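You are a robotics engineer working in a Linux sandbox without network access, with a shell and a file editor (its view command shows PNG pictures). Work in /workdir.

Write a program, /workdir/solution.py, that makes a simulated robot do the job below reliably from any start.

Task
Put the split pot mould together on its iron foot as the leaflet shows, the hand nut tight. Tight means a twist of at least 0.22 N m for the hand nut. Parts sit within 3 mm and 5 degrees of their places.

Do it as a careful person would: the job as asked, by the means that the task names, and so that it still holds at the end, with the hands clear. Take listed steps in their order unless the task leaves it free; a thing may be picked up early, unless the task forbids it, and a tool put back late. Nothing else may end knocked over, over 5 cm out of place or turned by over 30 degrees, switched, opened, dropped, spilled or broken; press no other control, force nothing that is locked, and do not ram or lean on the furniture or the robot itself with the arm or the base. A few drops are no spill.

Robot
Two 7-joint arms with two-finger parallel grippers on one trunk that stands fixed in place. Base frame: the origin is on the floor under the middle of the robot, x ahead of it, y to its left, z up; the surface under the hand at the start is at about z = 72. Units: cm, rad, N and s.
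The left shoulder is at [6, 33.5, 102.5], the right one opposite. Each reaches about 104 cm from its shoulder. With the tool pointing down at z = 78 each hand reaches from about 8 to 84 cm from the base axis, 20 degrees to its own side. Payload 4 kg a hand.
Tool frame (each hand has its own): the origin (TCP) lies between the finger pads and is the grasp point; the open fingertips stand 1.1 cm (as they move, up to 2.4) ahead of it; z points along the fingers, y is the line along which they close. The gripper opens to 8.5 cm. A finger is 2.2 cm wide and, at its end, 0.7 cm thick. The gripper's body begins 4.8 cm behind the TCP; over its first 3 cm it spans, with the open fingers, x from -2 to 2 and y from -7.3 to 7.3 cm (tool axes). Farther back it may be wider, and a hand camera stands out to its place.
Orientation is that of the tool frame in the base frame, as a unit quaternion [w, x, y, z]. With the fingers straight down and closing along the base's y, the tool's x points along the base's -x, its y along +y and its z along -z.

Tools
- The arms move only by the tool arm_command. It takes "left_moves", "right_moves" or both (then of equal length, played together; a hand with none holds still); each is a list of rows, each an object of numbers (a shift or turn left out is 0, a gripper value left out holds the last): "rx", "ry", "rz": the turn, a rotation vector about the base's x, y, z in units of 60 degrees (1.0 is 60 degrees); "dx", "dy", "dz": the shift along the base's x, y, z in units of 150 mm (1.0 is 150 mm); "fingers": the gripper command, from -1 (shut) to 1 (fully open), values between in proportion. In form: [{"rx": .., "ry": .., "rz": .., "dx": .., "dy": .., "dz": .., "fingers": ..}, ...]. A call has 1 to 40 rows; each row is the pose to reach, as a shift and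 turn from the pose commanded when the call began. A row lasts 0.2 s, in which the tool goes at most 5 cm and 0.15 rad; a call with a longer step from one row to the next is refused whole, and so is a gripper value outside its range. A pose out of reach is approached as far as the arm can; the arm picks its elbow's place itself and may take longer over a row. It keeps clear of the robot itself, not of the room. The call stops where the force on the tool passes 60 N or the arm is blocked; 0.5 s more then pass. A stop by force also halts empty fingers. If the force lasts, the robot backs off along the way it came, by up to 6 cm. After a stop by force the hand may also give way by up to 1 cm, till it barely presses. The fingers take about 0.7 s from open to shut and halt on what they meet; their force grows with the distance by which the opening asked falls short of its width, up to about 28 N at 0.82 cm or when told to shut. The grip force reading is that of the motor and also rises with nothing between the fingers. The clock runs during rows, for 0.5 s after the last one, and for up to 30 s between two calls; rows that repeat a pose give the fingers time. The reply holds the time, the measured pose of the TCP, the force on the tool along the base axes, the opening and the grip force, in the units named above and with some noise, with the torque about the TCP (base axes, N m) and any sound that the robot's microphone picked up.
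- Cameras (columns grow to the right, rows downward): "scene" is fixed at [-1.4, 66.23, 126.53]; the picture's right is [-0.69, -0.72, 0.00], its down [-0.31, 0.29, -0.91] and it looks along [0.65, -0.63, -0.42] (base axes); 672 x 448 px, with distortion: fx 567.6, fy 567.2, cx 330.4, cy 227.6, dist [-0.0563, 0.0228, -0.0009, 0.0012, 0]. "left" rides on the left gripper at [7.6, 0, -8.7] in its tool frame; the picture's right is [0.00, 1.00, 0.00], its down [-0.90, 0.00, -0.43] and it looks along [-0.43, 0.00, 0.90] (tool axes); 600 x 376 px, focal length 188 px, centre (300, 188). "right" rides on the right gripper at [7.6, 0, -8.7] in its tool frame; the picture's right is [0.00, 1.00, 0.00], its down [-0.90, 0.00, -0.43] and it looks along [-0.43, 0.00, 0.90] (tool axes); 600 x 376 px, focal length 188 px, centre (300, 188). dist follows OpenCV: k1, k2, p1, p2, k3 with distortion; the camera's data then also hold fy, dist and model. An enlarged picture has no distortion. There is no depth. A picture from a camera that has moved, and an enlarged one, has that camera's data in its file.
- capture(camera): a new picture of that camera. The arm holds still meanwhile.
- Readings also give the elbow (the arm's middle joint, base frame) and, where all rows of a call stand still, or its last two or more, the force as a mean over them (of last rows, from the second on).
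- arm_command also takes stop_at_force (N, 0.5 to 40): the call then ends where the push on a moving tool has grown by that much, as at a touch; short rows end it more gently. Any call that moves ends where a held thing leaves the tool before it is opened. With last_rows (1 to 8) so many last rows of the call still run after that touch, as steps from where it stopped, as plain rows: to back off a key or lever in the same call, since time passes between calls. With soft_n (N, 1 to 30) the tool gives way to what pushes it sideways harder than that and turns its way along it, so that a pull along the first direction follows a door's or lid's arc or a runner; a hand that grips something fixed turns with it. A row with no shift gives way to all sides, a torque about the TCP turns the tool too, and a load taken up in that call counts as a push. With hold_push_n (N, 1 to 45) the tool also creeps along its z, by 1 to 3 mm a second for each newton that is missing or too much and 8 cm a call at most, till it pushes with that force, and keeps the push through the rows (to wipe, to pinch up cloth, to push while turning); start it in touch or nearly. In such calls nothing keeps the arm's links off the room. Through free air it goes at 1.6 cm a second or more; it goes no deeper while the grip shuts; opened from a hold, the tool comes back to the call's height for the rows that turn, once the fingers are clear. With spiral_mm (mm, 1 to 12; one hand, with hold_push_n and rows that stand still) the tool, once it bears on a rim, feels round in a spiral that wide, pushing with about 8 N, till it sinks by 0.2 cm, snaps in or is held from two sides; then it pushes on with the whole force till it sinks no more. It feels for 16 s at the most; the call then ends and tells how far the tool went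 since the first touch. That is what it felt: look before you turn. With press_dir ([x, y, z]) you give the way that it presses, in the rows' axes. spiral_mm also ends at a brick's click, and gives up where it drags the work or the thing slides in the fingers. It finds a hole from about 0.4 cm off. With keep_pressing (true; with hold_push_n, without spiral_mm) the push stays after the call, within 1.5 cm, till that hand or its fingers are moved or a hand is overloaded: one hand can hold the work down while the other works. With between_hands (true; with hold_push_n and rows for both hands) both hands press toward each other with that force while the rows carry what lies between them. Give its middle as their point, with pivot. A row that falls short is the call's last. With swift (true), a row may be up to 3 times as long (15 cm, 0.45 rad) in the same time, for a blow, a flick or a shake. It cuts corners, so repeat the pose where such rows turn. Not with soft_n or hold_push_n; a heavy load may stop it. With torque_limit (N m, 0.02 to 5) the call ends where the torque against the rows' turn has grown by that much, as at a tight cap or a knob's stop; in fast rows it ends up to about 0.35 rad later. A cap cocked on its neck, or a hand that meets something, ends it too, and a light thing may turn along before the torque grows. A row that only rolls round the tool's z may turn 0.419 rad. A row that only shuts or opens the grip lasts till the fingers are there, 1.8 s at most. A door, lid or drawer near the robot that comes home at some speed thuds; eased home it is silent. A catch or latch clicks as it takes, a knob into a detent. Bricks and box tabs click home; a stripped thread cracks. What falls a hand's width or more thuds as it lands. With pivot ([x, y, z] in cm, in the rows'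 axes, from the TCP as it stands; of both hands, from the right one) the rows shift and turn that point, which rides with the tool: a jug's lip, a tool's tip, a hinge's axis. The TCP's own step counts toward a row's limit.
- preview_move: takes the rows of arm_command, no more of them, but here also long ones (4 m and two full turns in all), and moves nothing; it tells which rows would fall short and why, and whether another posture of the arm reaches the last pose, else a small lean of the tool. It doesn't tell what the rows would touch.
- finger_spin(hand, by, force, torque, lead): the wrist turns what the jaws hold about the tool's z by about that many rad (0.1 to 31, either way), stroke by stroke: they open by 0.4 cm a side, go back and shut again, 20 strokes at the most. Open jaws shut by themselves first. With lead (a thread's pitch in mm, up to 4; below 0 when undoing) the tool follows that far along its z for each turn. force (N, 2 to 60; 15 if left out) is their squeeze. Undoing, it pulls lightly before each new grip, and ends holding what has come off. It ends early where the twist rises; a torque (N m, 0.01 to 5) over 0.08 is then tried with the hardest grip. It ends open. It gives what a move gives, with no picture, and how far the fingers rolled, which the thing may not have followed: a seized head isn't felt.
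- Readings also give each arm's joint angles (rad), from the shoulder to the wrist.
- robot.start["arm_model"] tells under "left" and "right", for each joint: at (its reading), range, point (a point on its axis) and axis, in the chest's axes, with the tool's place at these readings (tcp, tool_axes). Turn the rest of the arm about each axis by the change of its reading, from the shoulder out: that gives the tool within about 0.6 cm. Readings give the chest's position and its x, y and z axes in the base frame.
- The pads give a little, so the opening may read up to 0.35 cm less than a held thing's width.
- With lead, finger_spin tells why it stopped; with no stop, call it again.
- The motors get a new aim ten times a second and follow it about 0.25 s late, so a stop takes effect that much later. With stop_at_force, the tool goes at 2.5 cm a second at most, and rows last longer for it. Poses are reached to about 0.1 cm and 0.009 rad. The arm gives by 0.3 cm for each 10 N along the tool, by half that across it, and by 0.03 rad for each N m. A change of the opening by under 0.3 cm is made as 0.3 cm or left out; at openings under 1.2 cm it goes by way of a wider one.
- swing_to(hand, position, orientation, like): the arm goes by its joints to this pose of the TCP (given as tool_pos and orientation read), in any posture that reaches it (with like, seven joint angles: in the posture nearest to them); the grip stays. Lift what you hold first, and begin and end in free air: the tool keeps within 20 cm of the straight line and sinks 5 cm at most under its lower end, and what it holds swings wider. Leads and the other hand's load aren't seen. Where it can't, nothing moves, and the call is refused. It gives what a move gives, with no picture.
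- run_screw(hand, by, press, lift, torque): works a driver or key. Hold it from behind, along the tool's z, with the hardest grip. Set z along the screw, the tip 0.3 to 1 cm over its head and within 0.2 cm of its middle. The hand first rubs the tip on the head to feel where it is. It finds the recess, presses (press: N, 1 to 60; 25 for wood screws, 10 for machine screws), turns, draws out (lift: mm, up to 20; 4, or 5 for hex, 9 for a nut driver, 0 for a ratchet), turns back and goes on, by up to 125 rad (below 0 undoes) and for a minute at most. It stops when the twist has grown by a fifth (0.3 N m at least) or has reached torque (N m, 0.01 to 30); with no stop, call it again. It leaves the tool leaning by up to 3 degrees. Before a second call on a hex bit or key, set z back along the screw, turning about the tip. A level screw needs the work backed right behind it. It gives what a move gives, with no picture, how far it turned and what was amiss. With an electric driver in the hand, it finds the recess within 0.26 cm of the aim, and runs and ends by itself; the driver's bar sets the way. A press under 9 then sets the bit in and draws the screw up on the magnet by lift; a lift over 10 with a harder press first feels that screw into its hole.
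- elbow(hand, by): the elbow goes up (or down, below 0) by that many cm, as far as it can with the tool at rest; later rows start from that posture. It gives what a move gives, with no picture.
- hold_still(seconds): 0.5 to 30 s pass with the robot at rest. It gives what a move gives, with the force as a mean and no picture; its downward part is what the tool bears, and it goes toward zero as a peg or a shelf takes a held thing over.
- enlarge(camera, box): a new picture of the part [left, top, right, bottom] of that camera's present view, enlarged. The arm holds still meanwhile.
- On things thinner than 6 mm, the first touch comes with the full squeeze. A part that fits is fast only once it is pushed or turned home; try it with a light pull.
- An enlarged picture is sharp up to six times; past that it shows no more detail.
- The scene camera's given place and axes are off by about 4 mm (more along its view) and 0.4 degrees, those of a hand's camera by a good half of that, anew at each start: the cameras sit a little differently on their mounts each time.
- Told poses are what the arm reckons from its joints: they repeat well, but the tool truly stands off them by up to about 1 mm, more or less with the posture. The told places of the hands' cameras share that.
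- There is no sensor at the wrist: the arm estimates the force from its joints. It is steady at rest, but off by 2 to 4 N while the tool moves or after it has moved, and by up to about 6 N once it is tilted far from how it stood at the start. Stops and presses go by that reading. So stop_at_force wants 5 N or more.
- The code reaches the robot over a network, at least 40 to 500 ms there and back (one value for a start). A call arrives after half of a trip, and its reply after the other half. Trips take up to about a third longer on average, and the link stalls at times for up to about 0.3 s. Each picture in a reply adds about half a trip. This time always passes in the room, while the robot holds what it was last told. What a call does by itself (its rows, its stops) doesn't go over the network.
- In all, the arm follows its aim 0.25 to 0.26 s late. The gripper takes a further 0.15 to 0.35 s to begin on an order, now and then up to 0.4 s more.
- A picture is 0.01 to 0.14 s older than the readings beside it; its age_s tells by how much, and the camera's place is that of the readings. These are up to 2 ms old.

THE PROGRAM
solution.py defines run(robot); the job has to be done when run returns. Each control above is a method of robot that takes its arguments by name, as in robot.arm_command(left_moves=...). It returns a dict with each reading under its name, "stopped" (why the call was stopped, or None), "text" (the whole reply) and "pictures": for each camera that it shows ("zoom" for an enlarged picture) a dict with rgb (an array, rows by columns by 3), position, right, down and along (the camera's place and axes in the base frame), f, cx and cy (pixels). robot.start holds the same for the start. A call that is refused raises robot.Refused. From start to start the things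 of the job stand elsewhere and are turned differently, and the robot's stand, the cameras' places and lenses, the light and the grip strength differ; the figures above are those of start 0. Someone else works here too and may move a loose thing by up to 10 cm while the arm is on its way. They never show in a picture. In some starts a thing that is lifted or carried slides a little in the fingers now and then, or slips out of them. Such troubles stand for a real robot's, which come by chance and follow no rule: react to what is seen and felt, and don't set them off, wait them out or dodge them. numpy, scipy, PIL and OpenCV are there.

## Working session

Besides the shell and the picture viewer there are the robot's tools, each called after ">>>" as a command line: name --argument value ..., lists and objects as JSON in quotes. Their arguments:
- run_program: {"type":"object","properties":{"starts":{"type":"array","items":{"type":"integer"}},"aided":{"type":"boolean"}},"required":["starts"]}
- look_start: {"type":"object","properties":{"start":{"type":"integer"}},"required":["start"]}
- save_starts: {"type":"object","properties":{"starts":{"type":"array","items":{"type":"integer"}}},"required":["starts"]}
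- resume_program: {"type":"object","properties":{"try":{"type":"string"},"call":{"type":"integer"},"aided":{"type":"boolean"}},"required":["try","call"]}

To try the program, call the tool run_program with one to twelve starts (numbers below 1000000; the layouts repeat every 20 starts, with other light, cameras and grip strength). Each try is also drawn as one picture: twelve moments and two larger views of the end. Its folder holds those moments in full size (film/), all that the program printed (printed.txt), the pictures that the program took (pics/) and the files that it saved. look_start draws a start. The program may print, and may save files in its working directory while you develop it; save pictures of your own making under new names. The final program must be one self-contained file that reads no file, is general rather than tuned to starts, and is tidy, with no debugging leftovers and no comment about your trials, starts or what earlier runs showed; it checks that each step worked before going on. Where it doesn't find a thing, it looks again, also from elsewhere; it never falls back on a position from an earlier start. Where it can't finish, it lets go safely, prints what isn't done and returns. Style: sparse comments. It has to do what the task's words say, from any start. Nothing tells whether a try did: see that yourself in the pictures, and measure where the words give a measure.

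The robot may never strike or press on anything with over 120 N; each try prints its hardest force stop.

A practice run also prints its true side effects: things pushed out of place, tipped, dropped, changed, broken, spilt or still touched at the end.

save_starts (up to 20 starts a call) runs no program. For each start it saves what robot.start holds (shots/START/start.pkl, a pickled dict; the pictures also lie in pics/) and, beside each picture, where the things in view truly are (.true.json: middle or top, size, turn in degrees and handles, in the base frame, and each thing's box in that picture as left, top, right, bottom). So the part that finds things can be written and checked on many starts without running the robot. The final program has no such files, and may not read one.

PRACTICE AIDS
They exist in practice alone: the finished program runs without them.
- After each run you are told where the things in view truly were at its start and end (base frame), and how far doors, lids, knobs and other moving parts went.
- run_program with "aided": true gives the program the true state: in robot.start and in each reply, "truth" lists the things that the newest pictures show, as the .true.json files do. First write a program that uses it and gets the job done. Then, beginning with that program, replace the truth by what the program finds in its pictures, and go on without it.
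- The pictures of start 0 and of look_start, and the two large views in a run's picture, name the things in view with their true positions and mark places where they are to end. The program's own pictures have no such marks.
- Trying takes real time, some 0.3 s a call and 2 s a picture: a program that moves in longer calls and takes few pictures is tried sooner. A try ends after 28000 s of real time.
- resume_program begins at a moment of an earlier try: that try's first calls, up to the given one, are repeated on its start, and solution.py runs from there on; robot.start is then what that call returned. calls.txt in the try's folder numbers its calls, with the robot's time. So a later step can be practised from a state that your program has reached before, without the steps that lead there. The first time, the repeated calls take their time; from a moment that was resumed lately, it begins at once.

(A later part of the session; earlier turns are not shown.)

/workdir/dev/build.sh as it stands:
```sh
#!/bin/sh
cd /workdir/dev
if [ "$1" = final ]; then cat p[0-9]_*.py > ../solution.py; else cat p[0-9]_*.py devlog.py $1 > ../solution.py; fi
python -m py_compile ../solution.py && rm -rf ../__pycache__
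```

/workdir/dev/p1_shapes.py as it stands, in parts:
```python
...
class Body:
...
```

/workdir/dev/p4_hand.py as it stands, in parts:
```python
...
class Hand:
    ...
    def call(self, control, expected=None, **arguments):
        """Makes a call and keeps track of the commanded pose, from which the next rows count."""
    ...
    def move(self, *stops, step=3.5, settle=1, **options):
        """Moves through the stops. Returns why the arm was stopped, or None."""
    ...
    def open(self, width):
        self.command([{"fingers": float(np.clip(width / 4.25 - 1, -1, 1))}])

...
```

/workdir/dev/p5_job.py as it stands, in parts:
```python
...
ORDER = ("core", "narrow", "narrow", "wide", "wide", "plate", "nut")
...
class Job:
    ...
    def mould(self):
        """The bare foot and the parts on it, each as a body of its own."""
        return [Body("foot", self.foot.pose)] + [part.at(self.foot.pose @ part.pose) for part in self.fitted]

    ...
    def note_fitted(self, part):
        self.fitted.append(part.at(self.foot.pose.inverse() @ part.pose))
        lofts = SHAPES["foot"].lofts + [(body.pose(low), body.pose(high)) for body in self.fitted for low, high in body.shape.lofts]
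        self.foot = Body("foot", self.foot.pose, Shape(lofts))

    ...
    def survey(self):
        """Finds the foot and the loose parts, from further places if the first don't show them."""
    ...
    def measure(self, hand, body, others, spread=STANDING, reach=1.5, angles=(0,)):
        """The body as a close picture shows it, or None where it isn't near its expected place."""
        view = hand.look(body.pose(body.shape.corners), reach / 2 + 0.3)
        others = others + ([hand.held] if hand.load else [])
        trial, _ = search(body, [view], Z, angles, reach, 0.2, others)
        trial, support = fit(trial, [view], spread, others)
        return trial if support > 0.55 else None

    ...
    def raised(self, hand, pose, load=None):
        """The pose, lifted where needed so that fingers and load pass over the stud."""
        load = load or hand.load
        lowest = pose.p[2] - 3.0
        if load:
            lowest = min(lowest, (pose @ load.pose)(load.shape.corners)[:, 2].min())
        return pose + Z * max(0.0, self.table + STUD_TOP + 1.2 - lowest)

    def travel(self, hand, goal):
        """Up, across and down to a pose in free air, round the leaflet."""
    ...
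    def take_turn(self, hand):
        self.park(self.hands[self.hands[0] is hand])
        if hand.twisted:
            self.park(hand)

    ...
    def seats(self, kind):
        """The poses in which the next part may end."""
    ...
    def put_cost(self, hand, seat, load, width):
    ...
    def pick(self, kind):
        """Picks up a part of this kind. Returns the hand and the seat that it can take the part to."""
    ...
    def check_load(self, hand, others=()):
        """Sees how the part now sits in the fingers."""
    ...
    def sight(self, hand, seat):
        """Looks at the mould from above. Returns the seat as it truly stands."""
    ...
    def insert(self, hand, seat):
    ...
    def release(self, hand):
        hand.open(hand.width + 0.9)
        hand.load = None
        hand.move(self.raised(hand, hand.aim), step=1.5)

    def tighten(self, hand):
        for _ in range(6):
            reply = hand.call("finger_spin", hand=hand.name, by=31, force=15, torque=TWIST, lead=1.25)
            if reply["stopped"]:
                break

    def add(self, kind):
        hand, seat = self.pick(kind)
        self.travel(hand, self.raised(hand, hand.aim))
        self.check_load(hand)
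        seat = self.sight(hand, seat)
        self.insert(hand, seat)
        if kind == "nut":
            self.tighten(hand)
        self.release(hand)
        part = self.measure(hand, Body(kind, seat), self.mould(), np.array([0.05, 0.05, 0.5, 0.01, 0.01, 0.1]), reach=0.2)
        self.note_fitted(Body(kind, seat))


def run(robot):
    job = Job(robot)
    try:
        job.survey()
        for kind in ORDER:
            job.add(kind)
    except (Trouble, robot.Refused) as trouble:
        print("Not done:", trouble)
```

>>> resume_program --try "012_start4" --call 156 --aided true

```text
start 4: the program ran to its end; ended at 607 s after 39 calls; force stops 0; side effects: pm nut is still touched; picture: runs/013_start4/film.png
truly, at the start (base frame, cm): iron mould foot middle [45.5, -2.5, 77.8], turned -12.0 degrees; dovetailed core middle [32.4, -6.7, 75.5], turned 30.0 degrees; wide mould cheek middle [49.0, 15.8, 75.5], turned 112.0 degrees; wide mould cheek middle [35.4, 36.4, 75.5], turned -42.0 degrees; narrow mould cheek middle [33.5, -15.1, 75.5], turned 8.0 degrees; narrow mould cheek middle [34.0, 1.0, 75.5], turned -33.0 degrees; clamp plate middle [35.2, 14.6, 72.8], turned 106.0 degrees; hand nut middle [58.6, 26.4, 72.8], turned -72.0 degrees; trigger of the sprayer middle [61.2, -35.1, 89.1], turned to -0.0 degrees (shut 0.0, open 20.0); spray head of the water sprayer middle [60.8, -37.3, 83.1], turned -100.0 degrees; water sprayer middle [60.5, -39.0, 79.8], turned -100.0 degrees; small bristle brush middle [62.0, -25.0, 73.7], turned 105.0 degrees; blank plywood tag middle [43.0, 39.0, 72.1], turned -90.0 degrees; leaflet middle [75.3, 21.0, 85.3], turned -89.0 degrees
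truly, at the end (base frame, cm): iron mould foot middle [45.4, -2.1, 77.8], turned -38.0 degrees; dovetailed core middle [45.4, -2.1, 77.1], turned -38.0 degrees; wide mould cheek middle [47.5, 0.7, 77.1], turned 52.0 degrees; wide mould cheek middle [43.3, -4.8, 77.1], turned -128.0 degrees; narrow mould cheek middle [48.2, -4.2, 77.1], turned -39.0 degrees; narrow mould cheek middle [42.8, 0.1, 77.1], turned 142.0 degrees; clamp plate middle [45.5, -2.1, 81.4], turned 67.0 degrees; hand nut middle [45.4, -2.1, 83.1], turned 7.0 degrees; spray head of the water sprayer middle [60.8, -37.3, 83.1], turned -100.0 degrees; trigger of the sprayer middle [61.2, -35.1, 89.1], turned to -0.0 degrees (shut 0.0, open 20.0); sanding block middle [67.0, -9.0, 73.5], turned 80.0 degrees; small bristle brush middle [62.0, -25.0, 73.7], turned 105.0 degrees; water sprayer middle [60.5, -39.0, 79.8], turned -100.0 degrees; leaflet middle [75.3, 21.0, 85.3], turned -89.0 degrees; blank plywood tag middle [43.0, 39.0, 72.1], turned -90.0 degrees
truly, parts that move: trigger of the sprayer turns from 0 (shut) to 20 (open) degrees: -0 at the start, -0 to -0 on the way, -0 at the end
```

```bash
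cd /workdir; cat runs/013_start4/dev.txt | cut -c1-330
```

```text
start [45.76 -2.57 86.33] yaw -256.4 F [0.2, -0.2, 0.8] M [-0.21, 0.1, -0.08] w 3.4 j7 0.567 298.1 stopped in row 6 (left hand): the force on the tool changed by as much as was asked; the commanded pose now lies on the row's line, as far along as the tool got None None [('iron moul', 72.0, -12.0), ('dovetaile', 73.6, -12.0), ('c
spin [45.62 -2.61 85.97] yaw -256.4 F [-0.6, -1.3, 0.4] M [0.04, -0.06, -0.03] w 5.08 j7 0.513 331.1 None 6.283 4 [('iron moul', 72.0, -12.0), ('dovetaile', 73.6, -12.0), ('clamp pla', 80.6, 93.0), ('hand nut', 83.0, -117.0)]
spin [45.62 -2.54 85.84] yaw -256.9 F [-0.7, -0.1, -0.7] M [0.04, 0.13, -0.09] w 5.08 j7 0.501 365.1 None 6.283 4 [('iron moul', 72.0, -12.0), ('dovetaile', 73.6, -12.0), ('clamp pla', 80.6, 93.0), ('hand nut', 82.9, -115.0)]
spin [45.62 -2.51 85.65] yaw -257.1 F [0.1, 1.2, 1.0] M [-0.3, 0.0, -0.02] w 5.08 j7 0.48 427.2 None 12.566 6 [('iron moul', 72.0, -12.0), ('dovetaile', 73.6, -12.0), ('clamp pla', 80.6, 93.0), ('hand nut', 82.6, -100.0)]
spin [45.59 -2.47 85.44] yaw -257.4 F [-0.6, 1.8, -0.8] M [-0.32, 0.03, 0.04] w 4.75 j7 0.485 489.9 None 12.566 6 [('iron moul', 72.0, -12.0), ('dovetaile', 73.6, -12.0), ('clamp pla', 80.6, 93.0), ('hand nut', 82.4, -100.0)]
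spin [45.61 -2.48 85.42] yaw -262.8 F [-1.4, 0.7, -1.4] M [0.08, -0.01, 0.21] w 4.75 j7 0.569 516.9 the twist at the wrist rose to the torque asked for 3.019 4 [('iron moul', 72.0, -12.0), ('dovetaile', 73.6, -12.0), ('clamp pla', 80.6, 93.0), ('hand nut', 82.3, 74.0)]
tq 0.22 [45.61 -2.45 85.43] yaw -269.2 F [-0.9, 0.0, 0.5] M [-0.12, -0.16, -0.12] w 4.75 j7 0.663 529.9 the twist at the wrist rose to the torque asked for 0.035 2 [('iron moul', 72.0, -12.0), ('dovetaile', 73.6, -12.0), ('clamp pla', 80.6, 93.0), ('hand nut', 82.3, 67.0)]
tq 0.3 [45.62 -2.42 85.44] yaw 82.9 F [-0.6, 1.4, -0.2] M [-0.3, 0.22, 0.16] w 4.75 j7 0.775 542.3 the twist at the wrist rose to the torque asked for 0.017 2 [('iron moul', 72.0, -12.0), ('dovetaile', 73.6, -12.0), ('clamp pla', 80.6, 93.0), ('hand nut', 82.3, 59.0)]
tq 0.4 [45.65 -2.35 85.45] yaw 73.7 F [-2.0, -0.1, 0.2] M [-0.03, -0.21, 0.26] w 4.75 j7 0.909 554.8 the twist at the wrist rose to the torque asked for 0.035 2 [('iron moul', 72.0, -12.0), ('dovetaile', 73.6, -12.0), ('clamp pla', 80.6, 93.0), ('hand nut', 82.3, 51.0)]
tq 0.5 [45.66 -2.35 85.45] yaw 63.8 F [1.2, 0.8, 0.4] M [-0.13, 0.3, 0.18] w 4.75 j7 1.054 567.4 the twist at the wrist rose to the torque asked for 0.017 2 [('iron moul', 72.0, -13.0), ('dovetaile', 73.6, -12.0), ('clamp pla', 80.6, 93.0), ('hand nut', 82.3, 41.0)]
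tq 0.6 [45.66 -2.48 85.46] yaw -22.0 F [-0.9, -1.9, 0.8] M [0.23, 0.13, -0.04] w 4.69 j7 2.316 576.2 None 1.501 2 [('iron moul', 72.0, -26.0), ('dovetaile', 73.6, -25.0), ('clamp pla', 80.6, 80.0), ('hand nut', 82.3, 21.0)]
tq 0.8 [45.56 -2.16 85.52] yaw -47.0 F [-0.3, 0.5, -0.1] M [-0.05, 0.13, 0.03] w 5.05 j7 2.697 592.7 None 1.501 2 [('iron moul', 72.0, -36.0), ('dovetaile', 73.6, -36.0), ('clamp pla', 80.6, 69.0), ('hand nut', 82.3, 10.0)]
shut [45.57 -2.17 85.53] yaw -47.0 F [-0.4, -0.3, 0.0] M [0.06, 0.08, -0.05] w 3.33 j7 2.697 594.6 None None None [('iron moul', 72.0, -36.0), ('dovetaile', 73.6, -36.0), ('clamp pla', 80.6, 69.0), ('hand nut', 82.3, 10.0)]
turn [45.54 -2.15 85.53] yaw -48.5 F [-0.1, 0.3, 1.3] M [0.2, -0.01, 0.16] w 3.33 j7 2.716 595.9 None None None [('iron moul', 72.0, -36.0), ('dovetaile', 73.6, -36.0), ('clamp pla', 80.6, 69.0), ('hand nut', 82.3, 10.0)]
turn [45.52 -2.12 85.54] yaw -50.7 F [-1.1, -1.6, 0.8] M [0.28, -0.35, -0.07] w 3.27 j7 2.751 597.3 None None None 
turn [45.5  -2.12 85.55] yaw -52.2 F [-1.4, -0.1, 0.4] M [0.19, -0.25, -0.09] w 3.23 j7 2.773 598.5 None None None 
turn [45.54 -2.16 85.55] yaw -54.3 F [-0.3, 0.3, 0.5] M [0.17, -0.1, 0.01] w 3.23 j7 2.806 599.7 None None None [('iron moul', 72.0, -36.0), ('dovetaile', 73.6, -36.0), ('clamp pla', 80.6, 69.0), ('hand nut', 82.3, 10.0)]
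turn [45.54 -2.16 85.56] yaw -55.8 F [-1.1, 1.4, 0.5] M [0.0, -0.2, 0.0] w 3.2 j7 2.836 601.0 None None None 
turn [45.52 -2.13 85.55] yaw -57.2 F [-1.6, 1.0, -0.4] M [-0.08, 0.17, 0.34] w 3.17 j7 2.852 602.2 None None None 
turn [45.5  -2.11 85.56] yaw -58.8 F [-1.5, -0.5, 0.0] M [0.38, 0.34, 0.51] w 3.17 j7 2.88 603.4 None None None [('iron moul', 72.0, -36.0), ('dovetaile', 73.6, -36.0), ('clamp pla', 80.6, 69.0), ('hand nut', 82.3, 9.0)]
turn [45.54 -2.14 85.56] yaw -60.7 F [-3.5, 4.1, -0.1] M [-0.25, -0.23, 0.47] w 3.2 j7 2.909 604.7 None None None 
turn [45.54 -2.13 85.56] yaw -62.5 F [-0.9, 1.8, 0.2] M [-0.25, 0.08, 0.6] w 3.2 j7 2.937 605.9 None None None 
turn [45.56 -2.1  85.54] yaw -64.0 F [-1.1, 0.2, -0.2] M [0.1, -0.17, 0.46] w 3.2 j7 2.962 607.2 None None None [('iron moul', 72.0, -38.0), ('dovetaile', 73.6, -38.0), ('clamp pla', 80.6, 67.0), ('hand nut', 82.3, 7.0)]
```

```bash
cd /workdir/dev; python - <<'EOF'
s=open('p5_job.py').read()
a=s.index('    def tighten(')
s=s[:a]+'''    def tighten(self, hand):
        hand.call("finger_spin", hand=hand.name, by=3, force=15, torque=0.15, lead=1.25)

    def add(self, kind):
        hand = next((hand for hand in self.hands if hand.load), None)
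        if hand:
            self.take_turn(hand)
            seat = min(self.seats(kind), key=lambda seat: self.put_cost(hand, seat, hand.load, hand.width))
        else:
            hand, seat = self.pick(kind)
        self.travel(hand, self.raised(hand, hand.aim))
        self.check_load(hand)
        seat = self.sight(hand, seat)
        self.insert(hand, seat)
        if kind == "nut":
            self.tighten(hand)
        self.release(hand)
        part = self.measure(hand, Body(kind, seat), self.mould(), np.array([0.05, 0.05, 0.5, 0.01, 0.01, 0.1]), reach=0.2)
        self.note_fitted(Body(kind, seat))

    def assemble(self):
        troubles, stale = 0, True
        while len(self.fitted) < len(ORDER):
            try:
                if stale:
                    self.survey()
                stale = False
                self.add(ORDER[len(self.fitted)])
            except Trouble:
                troubles, stale = troubles + 1, True
                if troubles > 2:
                    raise
                for hand in self.hands:
                    if hand.load:
                        hand.open(0)
                        if hand.width < 2:
                            hand.load = None
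                    if not hand.load:
                        hand.move(self.raised(hand, hand.aim))
                        hand.open(8.5)


def run(robot):
    job = Job(robot)
    try:
        job.assemble()
    except (Trouble, robot.Refused) as trouble:
        print("Not done:", trouble)
'''
open('p5_job.py','w').write(s)
EOF
./build.sh
```

```text
(no output)
```

>>> run_program --starts '[0,1,2,10,13,16,19,20]' --aided true

```text
start 0: the program ran to its end; ended at 405 s after 175 calls; force stops 0; side effects: none; picture: runs/014_start0/film.png
truly, at the start (base frame, cm): iron mould foot middle [45.7, 2.6, 77.8], turned 6.0 degrees; dovetailed core middle [59.7, -8.6, 75.5], turned -58.0 degrees; wide mould cheek middle [67.4, -3.5, 75.5], turned -5.0 degrees; wide mould cheek middle [58.6, 4.4, 75.5], turned 174.0 degrees; narrow mould cheek middle [66.5, 6.9, 75.5], turned -104.0 degrees; narrow mould cheek middle [52.6, -20.2, 75.5], turned -167.0 degrees; clamp plate middle [62.4, 16.2, 72.8], turned -11.0 degrees; hand nut middle [47.6, 23.3, 72.8], turned 43.0 degrees; trigger of the sprayer middle [71.2, -40.1, 89.1], turned to -0.0 degrees (shut 0.0, open 20.0); spray head of the water sprayer middle [70.8, -42.3, 83.1], turned -100.0 degrees; blank plywood tag middle [53.0, 34.0, 72.1], turned -90.0 degrees
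truly, at the end (base frame, cm): iron mould foot middle [45.7, 2.6, 77.8], turned 6.0 degrees; dovetailed core middle [45.7, 2.7, 77.1], turned -84.0 degrees; wide mould cheek middle [66.7, -4.9, 75.5], turned 2.0 degrees; wide mould cheek middle [46.0, -0.7, 77.1], turned -85.0 degrees; narrow mould cheek middle [49.1, 3.0, 77.1], turned 7.0 degrees; narrow mould cheek middle [42.3, 2.3, 77.1], turned -174.0 degrees; clamp plate middle [62.4, 16.2, 72.8], turned -11.0 degrees; hand nut middle [47.6, 23.3, 72.8], turned 43.0 degrees; trigger of the sprayer middle [71.2, -40.1, 89.1], turned to -0.0 degrees (shut 0.0, open 20.0); spray head of the water sprayer middle [70.8, -42.3, 83.1], turned -100.0 degrees; rubber stamp middle [49.0, 49.0, 75.9], turned 90.0 degrees; small bristle brush middle [72.0, -30.0, 73.7], turned 105.0 degrees; water sprayer middle [70.5, -44.0, 79.8], turned -100.0 degrees; blank plywood tag middle [53.0, 34.0, 72.1], turned -90.0 degrees; ink pad middle [53.0, 62.0, 72.8], turned -90.0 degrees; sanding block middle [77.0, -14.0, 73.5], turned 80.0 degrees
truly, parts that move: trigger of the sprayer turns from 0 (shut) to 20 (open) degrees: -0 at the start, -0 to -0 on the way, -0 at the end
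Not done: the iron foot can't be seen

start 1: the program ran to its end; ended at 411 s after 205 calls; force stops 0; side effects: none; picture: runs/014_start1/film.png
truly, at the start (base frame, cm): iron mould foot middle [44.3, -4.5, 77.8], turned 163.0 degrees; dovetailed core middle [45.5, -16.8, 75.5], turned -97.0 degrees; wide mould cheek middle [58.7, -2.9, 75.5], turned -143.0 degrees; wide mould cheek middle [47.0, 21.4, 75.6], turned 167.0 degrees; narrow mould cheek middle [61.5, -11.6, 75.5], turned 153.0 degrees; narrow mould cheek middle [52.5, -20.7, 75.5], turned -132.0 degrees; clamp plate middle [55.4, 10.0, 72.8], turned 159.0 degrees; hand nut middle [43.0, 11.4, 72.8], turned 28.0 degrees; blank plywood tag middle [49.6, 29.9, 72.1], turned -101.0 degrees; trigger of the sprayer middle [66.2, -45.1, 89.1], turned to -0.0 degrees (shut 0.0, open 20.0); leaflet middle [77.1, 12.9, 85.3], turned -90.0 degrees; spray head of the water sprayer middle [65.8, -47.3, 83.1], turned -100.0 degrees
truly, at the end (base frame, cm): iron mould foot middle [44.3, -4.5, 77.8], turned 163.0 degrees; dovetailed core middle [44.3, -4.5, 77.1], turned -108.0 degrees; wide mould cheek middle [41.0, -3.4, 77.1], turned 163.0 degrees; wide mould cheek middle [47.5, -5.6, 77.1], turned -18.0 degrees; narrow mould cheek middle [45.4, -1.2, 77.1], turned 72.0 degrees; narrow mould cheek middle [43.2, -7.8, 77.1], turned -108.0 degrees; clamp plate middle [44.3, -4.5, 81.4], turned 133.0 degrees; hand nut middle [46.0, 4.0, 72.8], turned 27.0 degrees; trigger of the sprayer middle [66.2, -45.1, 89.1], turned to -0.0 degrees (shut 0.0, open 20.0); spray head of the water sprayer middle [65.8, -47.3, 83.1], turned -100.0 degrees; rubber stamp middle [44.0, 44.0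, 75.9], turned 90.0 degrees; small bristle brush middle [67.0, -35.0, 73.7], turned 105.0 degrees; sanding block middle [72.0, -19.0, 73.5], turned 80.0 degrees; ink pad middle [48.0, 57.0, 72.8], turned -90.0 degrees; water sprayer middle [65.5, -49.0, 79.8], turned -100.0 degrees; blank plywood tag middle [49.6, 29.9, 72.1], turned -101.0 degrees
truly, parts that move: trigger of the sprayer turns from 0 (shut) to 20 (open) degrees: -0 at the start, -0 to -0 on the way, -0 at the end
Not done: the iron foot can't be seen

start 2: the program ran to its end; ended at 334 s after 160 calls; force stops 0; side effects: none; picture: runs/014_start2/film.png
truly, at the start (base frame, cm): iron mould foot middle [47.6, 3.7, 77.8], turned -17.0 degrees; dovetailed core middle [41.3, -11.9, 75.5], turned -20.0 degrees; wide mould cheek middle [50.8, 15.2, 75.5], turned -89.0 degrees; wide mould cheek middle [51.0, 25.6, 75.5], turned 154.0 degrees; narrow mould cheek middle [48.4, -12.2, 75.5], turned -64.0 degrees; narrow mould cheek middle [57.0, -13.2, 75.5], turned 52.0 degrees; clamp plate middle [37.6, 17.4, 72.8], turned 82.0 degrees; hand nut middle [34.5, 37.4, 72.8], turned 41.0 degrees; trigger of the sprayer middle [61.2, -40.1, 89.1], turned to -0.0 degrees (shut 0.0, open 20.0); blank plywood tag middle [43.0, 34.0, 72.1], turned -90.0 degrees; sanding block middle [67.0, -14.0, 73.5], turned 80.0 degrees; spray head of the water sprayer middle [60.8, -42.3, 83.1], turned -100.0 degrees; leaflet middle [68.8, 17.4, 85.3], turned -88.0 degrees; small bristle brush middle [62.0, -30.0, 73.7], turned 105.0 degrees; rubber stamp middle [39.0, 49.0, 75.9], turned 90.0 degrees; water sprayer middle [60.5, -44.0, 79.8], turned -100.0 degrees
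truly, at the end (base frame, cm): iron mould foot middle [47.6, 3.7, 77.8], turned -17.0 degrees; dovetailed core middle [47.6, 3.7, 77.1], turned -18.0 degrees; wide mould cheek middle [50.9, 2.6, 77.1], turned -18.0 degrees; wide mould cheek middle [44.3, 4.8, 77.1], turned 161.0 degrees; narrow mould cheek middle [46.6, 0.5, 77.1], turned -109.0 degrees; narrow mould cheek middle [48.7, 7.0, 77.1], turned 72.0 degrees; clamp plate middle [47.7, 3.7, 81.4], turned 86.0 degrees; hand nut middle [47.6, 3.7, 83.8], turned -176.0 degrees; spray head of the water sprayer middle [60.8, -42.3, 83.1], turned -100.0 degrees; trigger of the sprayer middle [61.2, -40.1, 89.1], turned to -0.0 degrees (shut 0.0, open 20.0); leaflet middle [68.8, 17.4, 85.3], turned -88.0 degrees; sanding block middle [67.0, -14.0, 73.5], turned 80.0 degrees; water sprayer middle [60.5, -44.0, 79.8], turned -100.0 degrees; blank plywood tag middle [43.0, 34.0, 72.1], turned -90.0 degrees; small bristle brush middle [62.0, -30.0, 73.7], turned 105.0 degrees
truly, parts that move: trigger of the sprayer turns from 0 (shut) to 20 (open) degrees: -0 at the start, -0 to -0 on the way, -0 at the end

start 10: the program ran to its end; ended at 333 s after 162 calls; force stops 0; side effects: none; picture: runs/014_start10/film.png
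truly, at the start (base frame, cm): iron mould foot middle [63.5, 7.5, 77.8], turned -93.0 degrees; dovetailed core middle [49.6, 18.4, 75.5], turned 130.0 degrees; wide mould cheek middle [62.0, 25.3, 75.5], turned 1.0 degrees; wide mould cheek middle [67.9, 42.3, 75.5], turned 61.0 degrees; narrow mould cheek middle [73.5, -4.8, 75.5], turned -33.0 degrees; narrow mould cheek middle [49.8, -2.2, 75.5], turned -42.0 degrees; clamp plate middle [50.1, 27.6, 72.8], turned 79.0 degrees; hand nut middle [66.4, 34.3, 72.8], turned 126.0 degrees; trigger of the sprayer middle [76.2, -30.1, 89.1], turned to -0.0 degrees (shut 0.0, open 20.0); blank plywood tag middle [58.0, 44.0, 72.1], turned -90.0 degrees; spray head of the water sprayer middle [75.8, -32.3, 83.1], turned -100.0 degrees
truly, at the end (base frame, cm): iron mould foot middle [63.5, 7.5, 77.8], turned -93.0 degrees; dovetailed core middle [63.5, 7.6, 77.1], turned 89.0 degrees; wide mould cheek middle [66.9, 7.6, 77.1], turned -1.0 degrees; wide mould cheek middle [60.1, 7.6, 77.1], turned 179.0 degrees; narrow mould cheek middle [63.5, 11.0, 77.1], turned 90.0 degrees; narrow mould cheek middle [63.5, 4.0, 77.1], turned -90.0 degrees; clamp plate middle [63.5, 7.6, 81.4], turned 45.0 degrees; hand nut middle [63.5, 7.5, 83.8], turned -81.0 degrees; sanding block middle [82.0, -4.0, 73.5], turned 80.0 degrees; leaflet middle [85.1, 28.6, 85.3], turned -89.0 degrees; small bristle brush middle [77.0, -20.0, 73.7], turned 105.0 degrees; spray head of the water sprayer middle [75.8, -32.3, 83.1], turned -100.0 degrees; trigger of the sprayer middle [76.2, -30.1, 89.1], turned to -0.0 degrees (shut 0.0, open 20.0); blank plywood tag middle [58.0, 44.0, 72.1], turned -90.0 degrees; water sprayer middle [75.5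, -34.0, 79.8], turned -100.0 degrees
truly, parts that move: trigger of the sprayer turns from 0 (shut) to 20 (open) degrees: -0 at the start, -0 to -0 on the way, -0 at the end

start 13: the program ran to its end; ended at 318 s after 160 calls; force stops 0; side effects: none; picture: runs/014_start13/film.png
truly, at the start (base frame, cm): iron mould foot middle [37.7, 1.8, 77.8], turned 6.0 degrees; dovetailed core middle [55.9, -13.8, 75.5], turned -160.0 degrees; wide mould cheek middle [55.7, 15.6, 75.5], turned -89.0 degrees; wide mould cheek middle [49.6, 22.2, 75.5], turned 87.0 degrees; narrow mould cheek middle [51.2, -1.7, 75.5], turned 160.0 degrees; narrow mould cheek middle [45.0, -18.9, 75.5], turned -53.0 degrees; clamp plate middle [37.4, 16.3, 72.8], turned -156.0 degrees; hand nut middle [49.8, 8.3, 72.8], turned -165.0 degrees; sanding block middle [67.0, -14.0, 73.5], turned 80.0 degrees; trigger of the sprayer middle [61.2, -40.1, 89.1], turned to -0.0 degrees (shut 0.0, open 20.0); spray head of the water sprayer middle [60.8, -42.3, 83.1], turned -100.0 degrees; blank plywood tag middle [43.0, 34.0, 72.1], turned -90.0 degrees; small bristle brush middle [62.0, -30.0, 73.7], turned 105.0 degrees; leaflet middle [73.7, 16.8, 85.3], turned -94.0 degrees; rubber stamp middle [39.0, 49.0, 75.9], turned 90.0 degrees; water sprayer middle [60.5, -44.0, 79.8], turned -100.0 degrees
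truly, at the end (base frame, cm): iron mould foot middle [37.7, 1.8, 77.8], turned 6.0 degrees; dovetailed core middle [37.7, 1.8, 77.1], turned -174.0 degrees; wide mould cheek middle [38.1, -1.6, 77.1], turned -84.0 degrees; wide mould cheek middle [37.3, 5.2, 77.1], turned 96.0 degrees; narrow mould cheek middle [34.3, 1.5, 77.1], turned -174.0 degrees; narrow mould cheek middle [41.2, 2.1, 77.1], turned 6.0 degrees; clamp plate middle [37.7, 1.8, 81.4], turned 173.0 degrees; hand nut middle [44.8, 0.4, 73.6], turned -167.0 degrees; spray head of the water sprayer middle [60.8, -42.3, 83.1], turned -100.0 degrees; trigger of the sprayer middle [61.2, -40.1, 89.1], turned to -0.0 degrees (shut 0.0, open 20.0); water sprayer middle [60.5, -44.0, 79.8], turned -100.0 degrees; blank plywood tag middle [43.0, 34.0, 72.1], turned -90.0 degrees; sanding block middle [67.0, -14.0, 73.5], turned 80.0 degrees; small bristle brush middle [62.0, -30.0, 73.7], turned 105.0 degrees; leaflet middle [73.7, 16.8, 85.3], turned -94.0 degrees
truly, parts that move: trigger of the sprayer turns from 0 (shut) to 20 (open) degrees: -0 at the start, -0 to -0 on the way, -0 at the end

start 16: the program ran to its end; ended at 356 s after 148 calls; force stops 0; side effects: none; picture: runs/014_start16/film.png
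truly, at the start (base frame, cm): iron mould foot middle [44.3, -1.5, 77.8], turned -170.0 degrees; dovetailed core middle [45.7, 23.3, 75.5], turned -113.0 degrees; wide mould cheek middle [65.9, 15.5, 75.5], turned 13.0 degrees; wide mould cheek middle [47.7, 34.0, 75.6], turned -179.0 degrees; narrow mould cheek middle [57.4, 0.6, 75.5], turned -14.0 degrees; narrow mould cheek middle [67.7, 6.6, 75.5], turned -177.0 degrees; clamp plate middle [55.8, 18.6, 72.8], turned -127.0 degrees; hand nut middle [61.3, 31.4, 72.8], turned -59.0 degrees; blank plywood tag middle [49.9, 42.7, 72.1], turned -97.0 degrees; trigger of the sprayer middle [71.2, -35.1, 89.1], turned to -0.0 degrees (shut 0.0, open 20.0); spray head of the water sprayer middle [70.8, -37.3, 83.1], turned -100.0 degrees; rubber stamp middle [49.0, 54.0, 75.9], turned 90.0 degrees; leaflet middle [83.6, 20.3, 85.3], turned -85.0 degrees
truly, at the end (base frame, cm): iron mould foot middle [44.3, -1.5, 77.8], turned -170.0 degrees; dovetailed core middle [44.4, -1.6, 77.1], turned -168.0 degrees; wide mould cheek middle [45.1, -5.0, 77.1], turned -78.0 degrees; wide mould cheek middle [43.7, 1.8, 77.1], turned 101.0 degrees; narrow mould cheek middle [47.8, -0.9, 77.1], turned 11.0 degrees; narrow mould cheek middle [41.0, -2.2, 77.1], turned -169.0 degrees; clamp plate middle [44.4, -1.6, 81.4], turned -158.0 degrees; hand nut middle [44.9, -22.1, 72.8], turned 169.0 degrees; spray head of the water sprayer middle [70.8, -37.3, 83.1], turned -100.0 degrees; trigger of the sprayer middle [71.2, -35.1, 89.1], turned to -0.0 degrees (shut 0.0, open 20.0); sanding block middle [77.0, -9.0, 73.5], turned 80.0 degrees; water sprayer middle [70.5, -39.0, 79.8], turned -100.0 degrees; small bristle brush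 middle [72.0, -25.0, 73.7], turned 105.0 degrees
truly, parts that move: trigger of the sprayer turns from 0 (shut) to 20 (open) degrees: -0 at the start, -0 to -0 on the way, -0 at the end

start 19: the program ran to its end; ended at 476 s after 209 calls; force stops 0; side effects: none; picture: runs/014_start19/film.png
truly, at the start (base frame, cm): iron mould foot middle [46.7, 0.5, 77.8], turned 140.0 degrees; dovetailed core middle [59.9, 7.5, 75.5], turned -114.0 degrees; wide mould cheek middle [60.4, 15.6, 75.5], turned -94.0 degrees; wide mould cheek middle [55.5, 28.9, 75.5], turned -40.0 degrees; narrow mould cheek middle [48.6, -13.9, 75.5], turned -145.0 degrees; narrow mould cheek middle [48.0, -21.2, 75.5], turned -10.0 degrees; clamp plate middle [41.2, 17.2, 72.8], turned 34.0 degrees; hand nut middle [40.9, 28.8, 72.8], turned -47.0 degrees; trigger of the sprayer middle [66.2, -40.1, 89.1], turned to -0.0 degrees (shut 0.0, open 20.0); spray head of the water sprayer middle [65.8, -42.3, 83.1], turned -100.0 degrees; small bristle brush middle [67.0, -30.0, 73.7], turned 105.0 degrees; sanding block middle [72.0, -14.0, 73.5], turned 80.0 degrees; water sprayer middle [65.5, -44.0, 79.8], turned -100.0 degrees; blank plywood tag middle [48.0, 34.0, 72.1], turned -90.0 degrees
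truly, at the end (base frame, cm): iron mould foot middle [46.7, 0.5, 77.8], turned 140.0 degrees; dovetailed core middle [46.7, 0.5, 77.1], turned -128.0 degrees; wide mould cheek middle [44.0, 2.6, 77.1], turned 142.0 degrees; wide mould cheek middle [49.4, -1.6, 77.1], turned -39.0 degrees; narrow mould cheek middle [44.6, -2.1, 77.1], turned -129.0 degrees; narrow mould cheek middle [48.9, 3.2, 77.1], turned 51.0 degrees; clamp plate middle [46.8, 0.5, 81.4], turned 27.0 degrees; hand nut middle [44.8, 33.6, 73.0], turned 33.0 degrees; trigger of the sprayer middle [66.2, -40.1, 89.1], turned to -0.0 degrees (shut 0.0, open 20.0); spray head of the water sprayer middle [65.8, -42.3, 83.1], turned -100.0 degrees; rubber stamp middle [44.0, 49.0, 75.9], turned 90.0 degrees; small bristle brush middle [67.0, -30.0, 73.7], turned 105.0 degrees; water sprayer middle [65.5, -44.0, 79.8], turned -100.0 degrees; sanding block middle [72.0, -14.0, 73.5], turned 80.0 degrees; blank plywood tag middle [48.0, 34.0, 72.1], turned -90.0 degrees; ink pad middle [48.0, 62.0, 72.8], turned -90.0 degrees
truly, parts that move: trigger of the sprayer turns from 0 (shut) to 20 (open) degrees: -0 at the start, -0 to -0 on the way, -0 at the end
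Not done: the iron foot can't be seen

start 20: the program ran to its end; ended at 336 s after 163 calls; force stops 0; side effects: none; picture: runs/014_start20/film.png
truly, at the start (base frame, cm): iron mould foot middle [45.7, 2.6, 77.8], turned 6.0 degrees; dovetailed core middle [59.7, -8.6, 75.5], turned -58.0 degrees; wide mould cheek middle [67.4, -3.5, 75.5], turned -5.0 degrees; wide mould cheek middle [58.6, 4.4, 75.5], turned 174.0 degrees; narrow mould cheek middle [66.5, 6.9, 75.5], turned -104.0 degrees; narrow mould cheek middle [52.6, -20.2, 75.5], turned -167.0 degrees; clamp plate middle [62.4, 16.2, 72.8], turned -11.0 degrees; hand nut middle [47.6, 23.3, 72.8], turned 43.0 degrees; blank plywood tag middle [53.0, 34.0, 72.1], turned -90.0 degrees; trigger of the sprayer middle [71.2, -40.1, 89.1], turned to -0.0 degrees (shut 0.0, open 20.0); spray head of the water sprayer middle [70.8, -42.3, 83.1], turned -100.0 degrees
truly, at the end (base frame, cm): iron mould foot middle [45.7, 2.6, 77.8], turned 6.0 degrees; dovetailed core middle [45.7, 2.7, 77.1], turned -84.0 degrees; wide mould cheek middle [45.4, 6.0, 77.1], turned 96.0 degrees; wide mould cheek middle [46.0, -0.7, 77.1], turned -84.0 degrees; narrow mould cheek middle [49.2, 3.0, 77.1], turned 6.0 degrees; narrow mould cheek middle [42.3, 2.3, 77.1], turned -174.0 degrees; clamp plate middle [45.8, 2.6, 81.4], turned -43.0 degrees; hand nut middle [45.7, 2.6, 83.8], turned -145.0 degrees; spray head of the water sprayer middle [70.8, -42.3, 83.1], turned -100.0 degrees; trigger of the sprayer middle [71.2, -40.1, 89.1], turned to -0.0 degrees (shut 0.0, open 20.0); blank plywood tag middle [53.0, 34.0, 72.1], turned -90.0 degrees; water sprayer middle [70.5, -44.0,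 79.8], turned -100.0 degrees; sanding block middle [77.0, -14.0, 73.5], turned 80.0 degrees; leaflet middle [84.0, 17.6, 85.3], turned -87.0 degrees; small bristle brush middle [72.0, -30.0, 73.7], turned 105.0 degrees
truly, parts that move: trigger of the sprayer turns from 0 (shut) to 20 (open) degrees: -0 at the start, -0 to -0 on the way, -0 at the end
```

```bash
cd /workdir/dev; wc -l *.py; cat build.sh; cat p0_head.py p1_shapes.py
```

```text
   41 base0.py
   85 devlog.py
   16 e1.py
   29 e2.py
   28 e3.py
   48 lab.py
    8 mont.py
   64 p0_head.py
  157 p1_shapes.py
  183 p2_vision.py
  121 p3_find.py
  146 p4_hand.py
  397 p5_job.py
 1323 total
#!/bin/sh
cd /workdir/dev
if [ "$1" = final ]; then cat p[0-9]_*.py > ../solution.py; else cat p[0-9]_*.py devlog.py $1 > ../solution.py; fi
python -m py_compile ../solution.py && rm -rf ../__pycache__
"""Puts the split pot mould together: core, narrow cheeks, wide cheeks, clamp plate, hand nut.

Parts are located by fitting edge models of them to pictures of the hand cameras.
Units are cm and rad; poses are in the base frame.
"""
import cv2
import numpy as np
from scipy.spatial import ConvexHull
from scipy.spatial.transform import Rotation

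X, Y, Z = np.eye(3)
DOWN = np.diag([-1.0, 1.0, -1.0])


def unit(v):
    return v / np.maximum(np.linalg.norm(v, axis=-1, keepdims=True), 1e-9)


def turn(vector):
    return Rotation.from_rotvec(vector).as_matrix()


def turn_vector(R):
    return Rotation.from_matrix(R).as_rotvec()


def wrap(angle, period=2 * np.pi):
    return (angle + period / 2) % period - period / 2


def heading(v):
    return np.arctan2(v[1], v[0])


def flat(v):
    return np.array([v[0], v[1], 0.0])


def length(v):
    return float(np.linalg.norm(v))


class Pose:
    def __init__(self, p=(0, 0, 0), R=np.eye(3)):
        self.p, self.R = np.array(p, float), np.array(R, float)

    def __matmul__(self, other):
        return Pose(self.p + self.R @ other.p, self.R @ other.R)

    def __add__(self, shift):
        return Pose(self.p + shift, self.R)

    def __call__(self, points):
        return np.asarray(points) @ self.R.T + self.p

    def inverse(self):
        return Pose(-self.R.T @ self.p, self.R.T)

    def turned(self, vector, about=None):
        about = self.p if about is None else about
        R = turn(vector)
        return Pose(about + R @ (self.p - about), R @ self.R)


# ---------------------------------------------------------------- shapes

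def circle(radius, count=48):
    a = np.arange(count) * 2 * np.pi / count
    return radius * np.c_[np.cos(a), np.sin(a)]


def rectangle(x0, x1, y0, y1):
    return np.array([[x0, y0], [x1, y0], [x1, y1], [x0, y1]])


def loft(outline, z0, z1, top=None):
    top = outline if top is None else top
    return np.c_[outline, np.full(len(outline), z0)], np.c_[top, np.full(len(top), z1)]


class Shape:
    """Edge samples and convex pieces of a thing, with its origin under its middle."""

    def __init__(self, lofts, holes=(), step=0.15, symmetry=1):
        self.lofts, self.symmetry = lofts, symmetry
        self.pieces = [np.unique(ConvexHull(np.vstack(rings)).equations.round(4), axis=0) for rings in lofts]
        self.corners = np.vstack([np.vstack(rings) for rings in lofts])
        self.middle = (self.corners.min(0) + self.corners.max(0)) / 2
        self.radius = np.linalg.norm(self.corners - self.middle, axis=1).max()
        self.step = step
        self.holes = holes
        self._edges = None

    def edges(self):
        """Points, tangents, the normals of the two faces and whether they meet sharply."""
        if self._edges is None:
            rows = []
            for index, (low, high) in enumerate(self.lofts):
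                others = self.pieces[:index] + self.pieces[index + 1:]
                rows += [row for row in self._samples(low, high, True) if self._exposed(row, others)]
            for low, high in self.holes:
                rows += self._samples(low[::-1], high[::-1], False)
            P, T, A, B = np.array(rows).transpose(1, 0, 2)
            self._edges = P, T, A, B, (A * B).sum(1) < 0.88
        return self._edges

    def _samples(self, low, high, uprights):
        sides = unit(np.cross(np.roll(low, -1, 0) - low, high - low))
        rows = []
        for i, side in enumerate(sides):
            lines = [(low[i - 1], low[i], sides[i - 1], -Z), (high[i - 1], high[i], sides[i - 1], Z)]
            if uprights:
                lines.append((low[i], high[i], sides[i - 1], side))
            for a, b, first, second in lines:
                count = max(1, round(length(b - a) / self.step))
                rows += [(a + (b - a) * (k + 0.5) / count, unit(b - a), first, second) for k in range(count)]
        return rows

    @staticmethod
    def _exposed(row, others):
        point, _, a, b = row
        probes = np.array([point + 0.04 * a - 0.02 * b, point + 0.04 * b - 0.02 * a])
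        return not any(((probes @ planes[:, :3].T + planes[:, 3]).max(1) < 0).any() for planes in others)


MOULD_RADIUS, CHEEK_FACE, HEIGHT = 5.0, 1.85, 7.0
CHEEK_OUT = (MOULD_RADIUS + CHEEK_FACE) / 2
DISC_TOP, POST_TOP, STUD_TOP, ROUNDING = 1.6, 8.4, 11.6, 0.1
FLANGE_TOP, BOSS_TOP, NUT_TOP = 0.5, 1.7, 1.7


def cheek_shape(half_width):
    limit = np.arcsin(half_width / MOULD_RADIUS)
    a = np.linspace(-limit, limit, int(limit * 20))
    outline = list(MOULD_RADIUS * np.c_[np.cos(a), np.sin(a)])
    slot = [(CHEEK_FACE, 0.65), (CHEEK_FACE + 0.6, 0.86), (CHEEK_FACE + 0.6, -0.86), (CHEEK_FACE, -0.65)]
    if outline[-1][0] > CHEEK_FACE + 0.1:
        slot = [(CHEEK_FACE, half_width)] + slot + [(CHEEK_FACE, -half_width)]
    return Shape([loft(np.array(outline + slot) - [CHEEK_OUT, 0], 0, HEIGHT)])


def core_shape():
    lofts = [loft(rectangle(-1.8, 1.8, -1.8, 1.8), 0, HEIGHT)]
    tail = np.array([[1.8, -0.59], [2.4, -0.8], [2.4, 0.8], [1.8, 0.59]])
    tip = np.array([[1.8, -0.35], [2.26, -0.5], [2.26, 0.5], [1.8, 0.35]])
    for k in range(4):
        R = turn(Z * k * np.pi / 2)[:2, :2].T
        lofts += [loft(tail @ R, 0, HEIGHT - 1), loft(tail @ R, HEIGHT - 1, HEIGHT, tip @ R)]
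    return Shape(lofts, [loft(rectangle(-0.65, 0.65, -0.65, 0.65), 0, HEIGHT)], symmetry=4)


SHAPES = {
    "foot": Shape([loft(circle(6, 160), 0, DISC_TOP - ROUNDING),
                   loft(rectangle(-0.58, 0.58, -0.58, 0.58), DISC_TOP - ROUNDING, POST_TOP - ROUNDING),
                   loft(circle(0.39, 20), POST_TOP - ROUNDING, STUD_TOP - 0.08),
                   loft(circle(0.39, 20), STUD_TOP - 0.08, STUD_TOP, circle(0.32, 20))], symmetry=4),
    "core": core_shape(),
    "narrow": cheek_shape(1.8),
    "wide": cheek_shape(np.sqrt(MOULD_RADIUS ** 2 - CHEEK_FACE ** 2)),
    "plate": Shape([loft(circle(3.6, 96), 0, FLANGE_TOP), loft(circle(1.7, 64), FLANGE_TOP, BOSS_TOP)],
                   [loft(circle(0.45, 24), 0, BOSS_TOP)], symmetry=72),
    "nut": Shape([loft(circle(1.3), 0, 0.4), loft(circle(1.7, 12), 0.4, NUT_TOP)],
                 [loft(circle(0.4, 24), 0, NUT_TOP)], symmetry=12),
    "leaflet": Shape([loft(rectangle(0, 0.1, -21, 21), 0, 26.5, rectangle(15.2, 15.3, -21, 21))], step=0.5),
}


class Body:
    def __init__(self, kind, pose, shape=None):
        self.kind, self.pose, self.shape = kind, pose, shape or SHAPES[kind]

    def at(self, pose):
        return Body(self.kind, pose, self.shape)

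    @property
    def middle(self):
        return self.pose(self.shape.middle)

    @property
    def lean(self):
        return float(np.arccos(np.clip(self.pose.R[2, 2], -1, 1)))

    def distance(self, points):
        """A lower bound of each point's distance from the body; below 0 inside."""
        local = self.pose.inverse()(points)
        return np.min([(local @ planes[:, :3].T + planes[:, 3]).max(1) for planes in self.shape.pieces], axis=0)

    def hides(self, points, eye):
        inverse = self.pose.inverse()
        local, eye = inverse(points), inverse(eye)
        hidden = np.zeros(len(points), bool)
        aside = np.linalg.norm(np.cross(self.shape.middle - eye, unit(local - eye)), axis=1)
        near = np.flatnonzero(aside < self.shape.radius)
        for planes in self.shape.pieces:
            here = local[near] @ planes[:, :3].T + planes[:, 3]
            there = planes[:, :3] @ eye + planes[:, 3]
            t = here / np.where(np.abs(here - there) < 1e-9, 1e-9, here - there)
            enter = np.where(here > 0, np.where(there > 0, 2, t), 0).max(1)
            leave = np.where((there > 0) & (here <= 0), t, 1).min(1)
            hidden[near] |= enter < leave
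        return hidden


def fingertip(width):
    """How far the fingertips stand ahead of the TCP at this opening."""
    return np.sqrt(5.7 ** 2 - (width / 2 - 0.52) ** 2) - 3.23


def gripper_shape(width):
    tip, half = fingertip(width), width / 2
    lofts = [loft(rectangle(-2, 2, -4.2, 4.2), -8, -4.8), loft(rectangle(-5.3, 4.5, -4.5, 4.5), -30, -8),
             loft(rectangle(6.3, 9.8, -2.4, 2.4), -16, -8)]
    for side in (np.array([1, 1]), np.array([-1, -1])):
        knee = rectangle(-1.9, 1.9, half, half + 3.1) * side
        lofts += [loft(rectangle(-1.1, 1.1, half, half + 0.7) * side, tip - 3.8, tip),
                  loft(rectangle(-1.1, 1.1, half + 0.7, half + 1.4) * side, tip - 3.8, tip - 0.6),
                  loft(knee, tip - 5.2, tip - 3.8),
                  loft(rectangle(-1.9, 1.9, 0.5, 6.8) * side, -9, tip - 5.2, knee)]
    return Shape(lofts, step=0.6)
```

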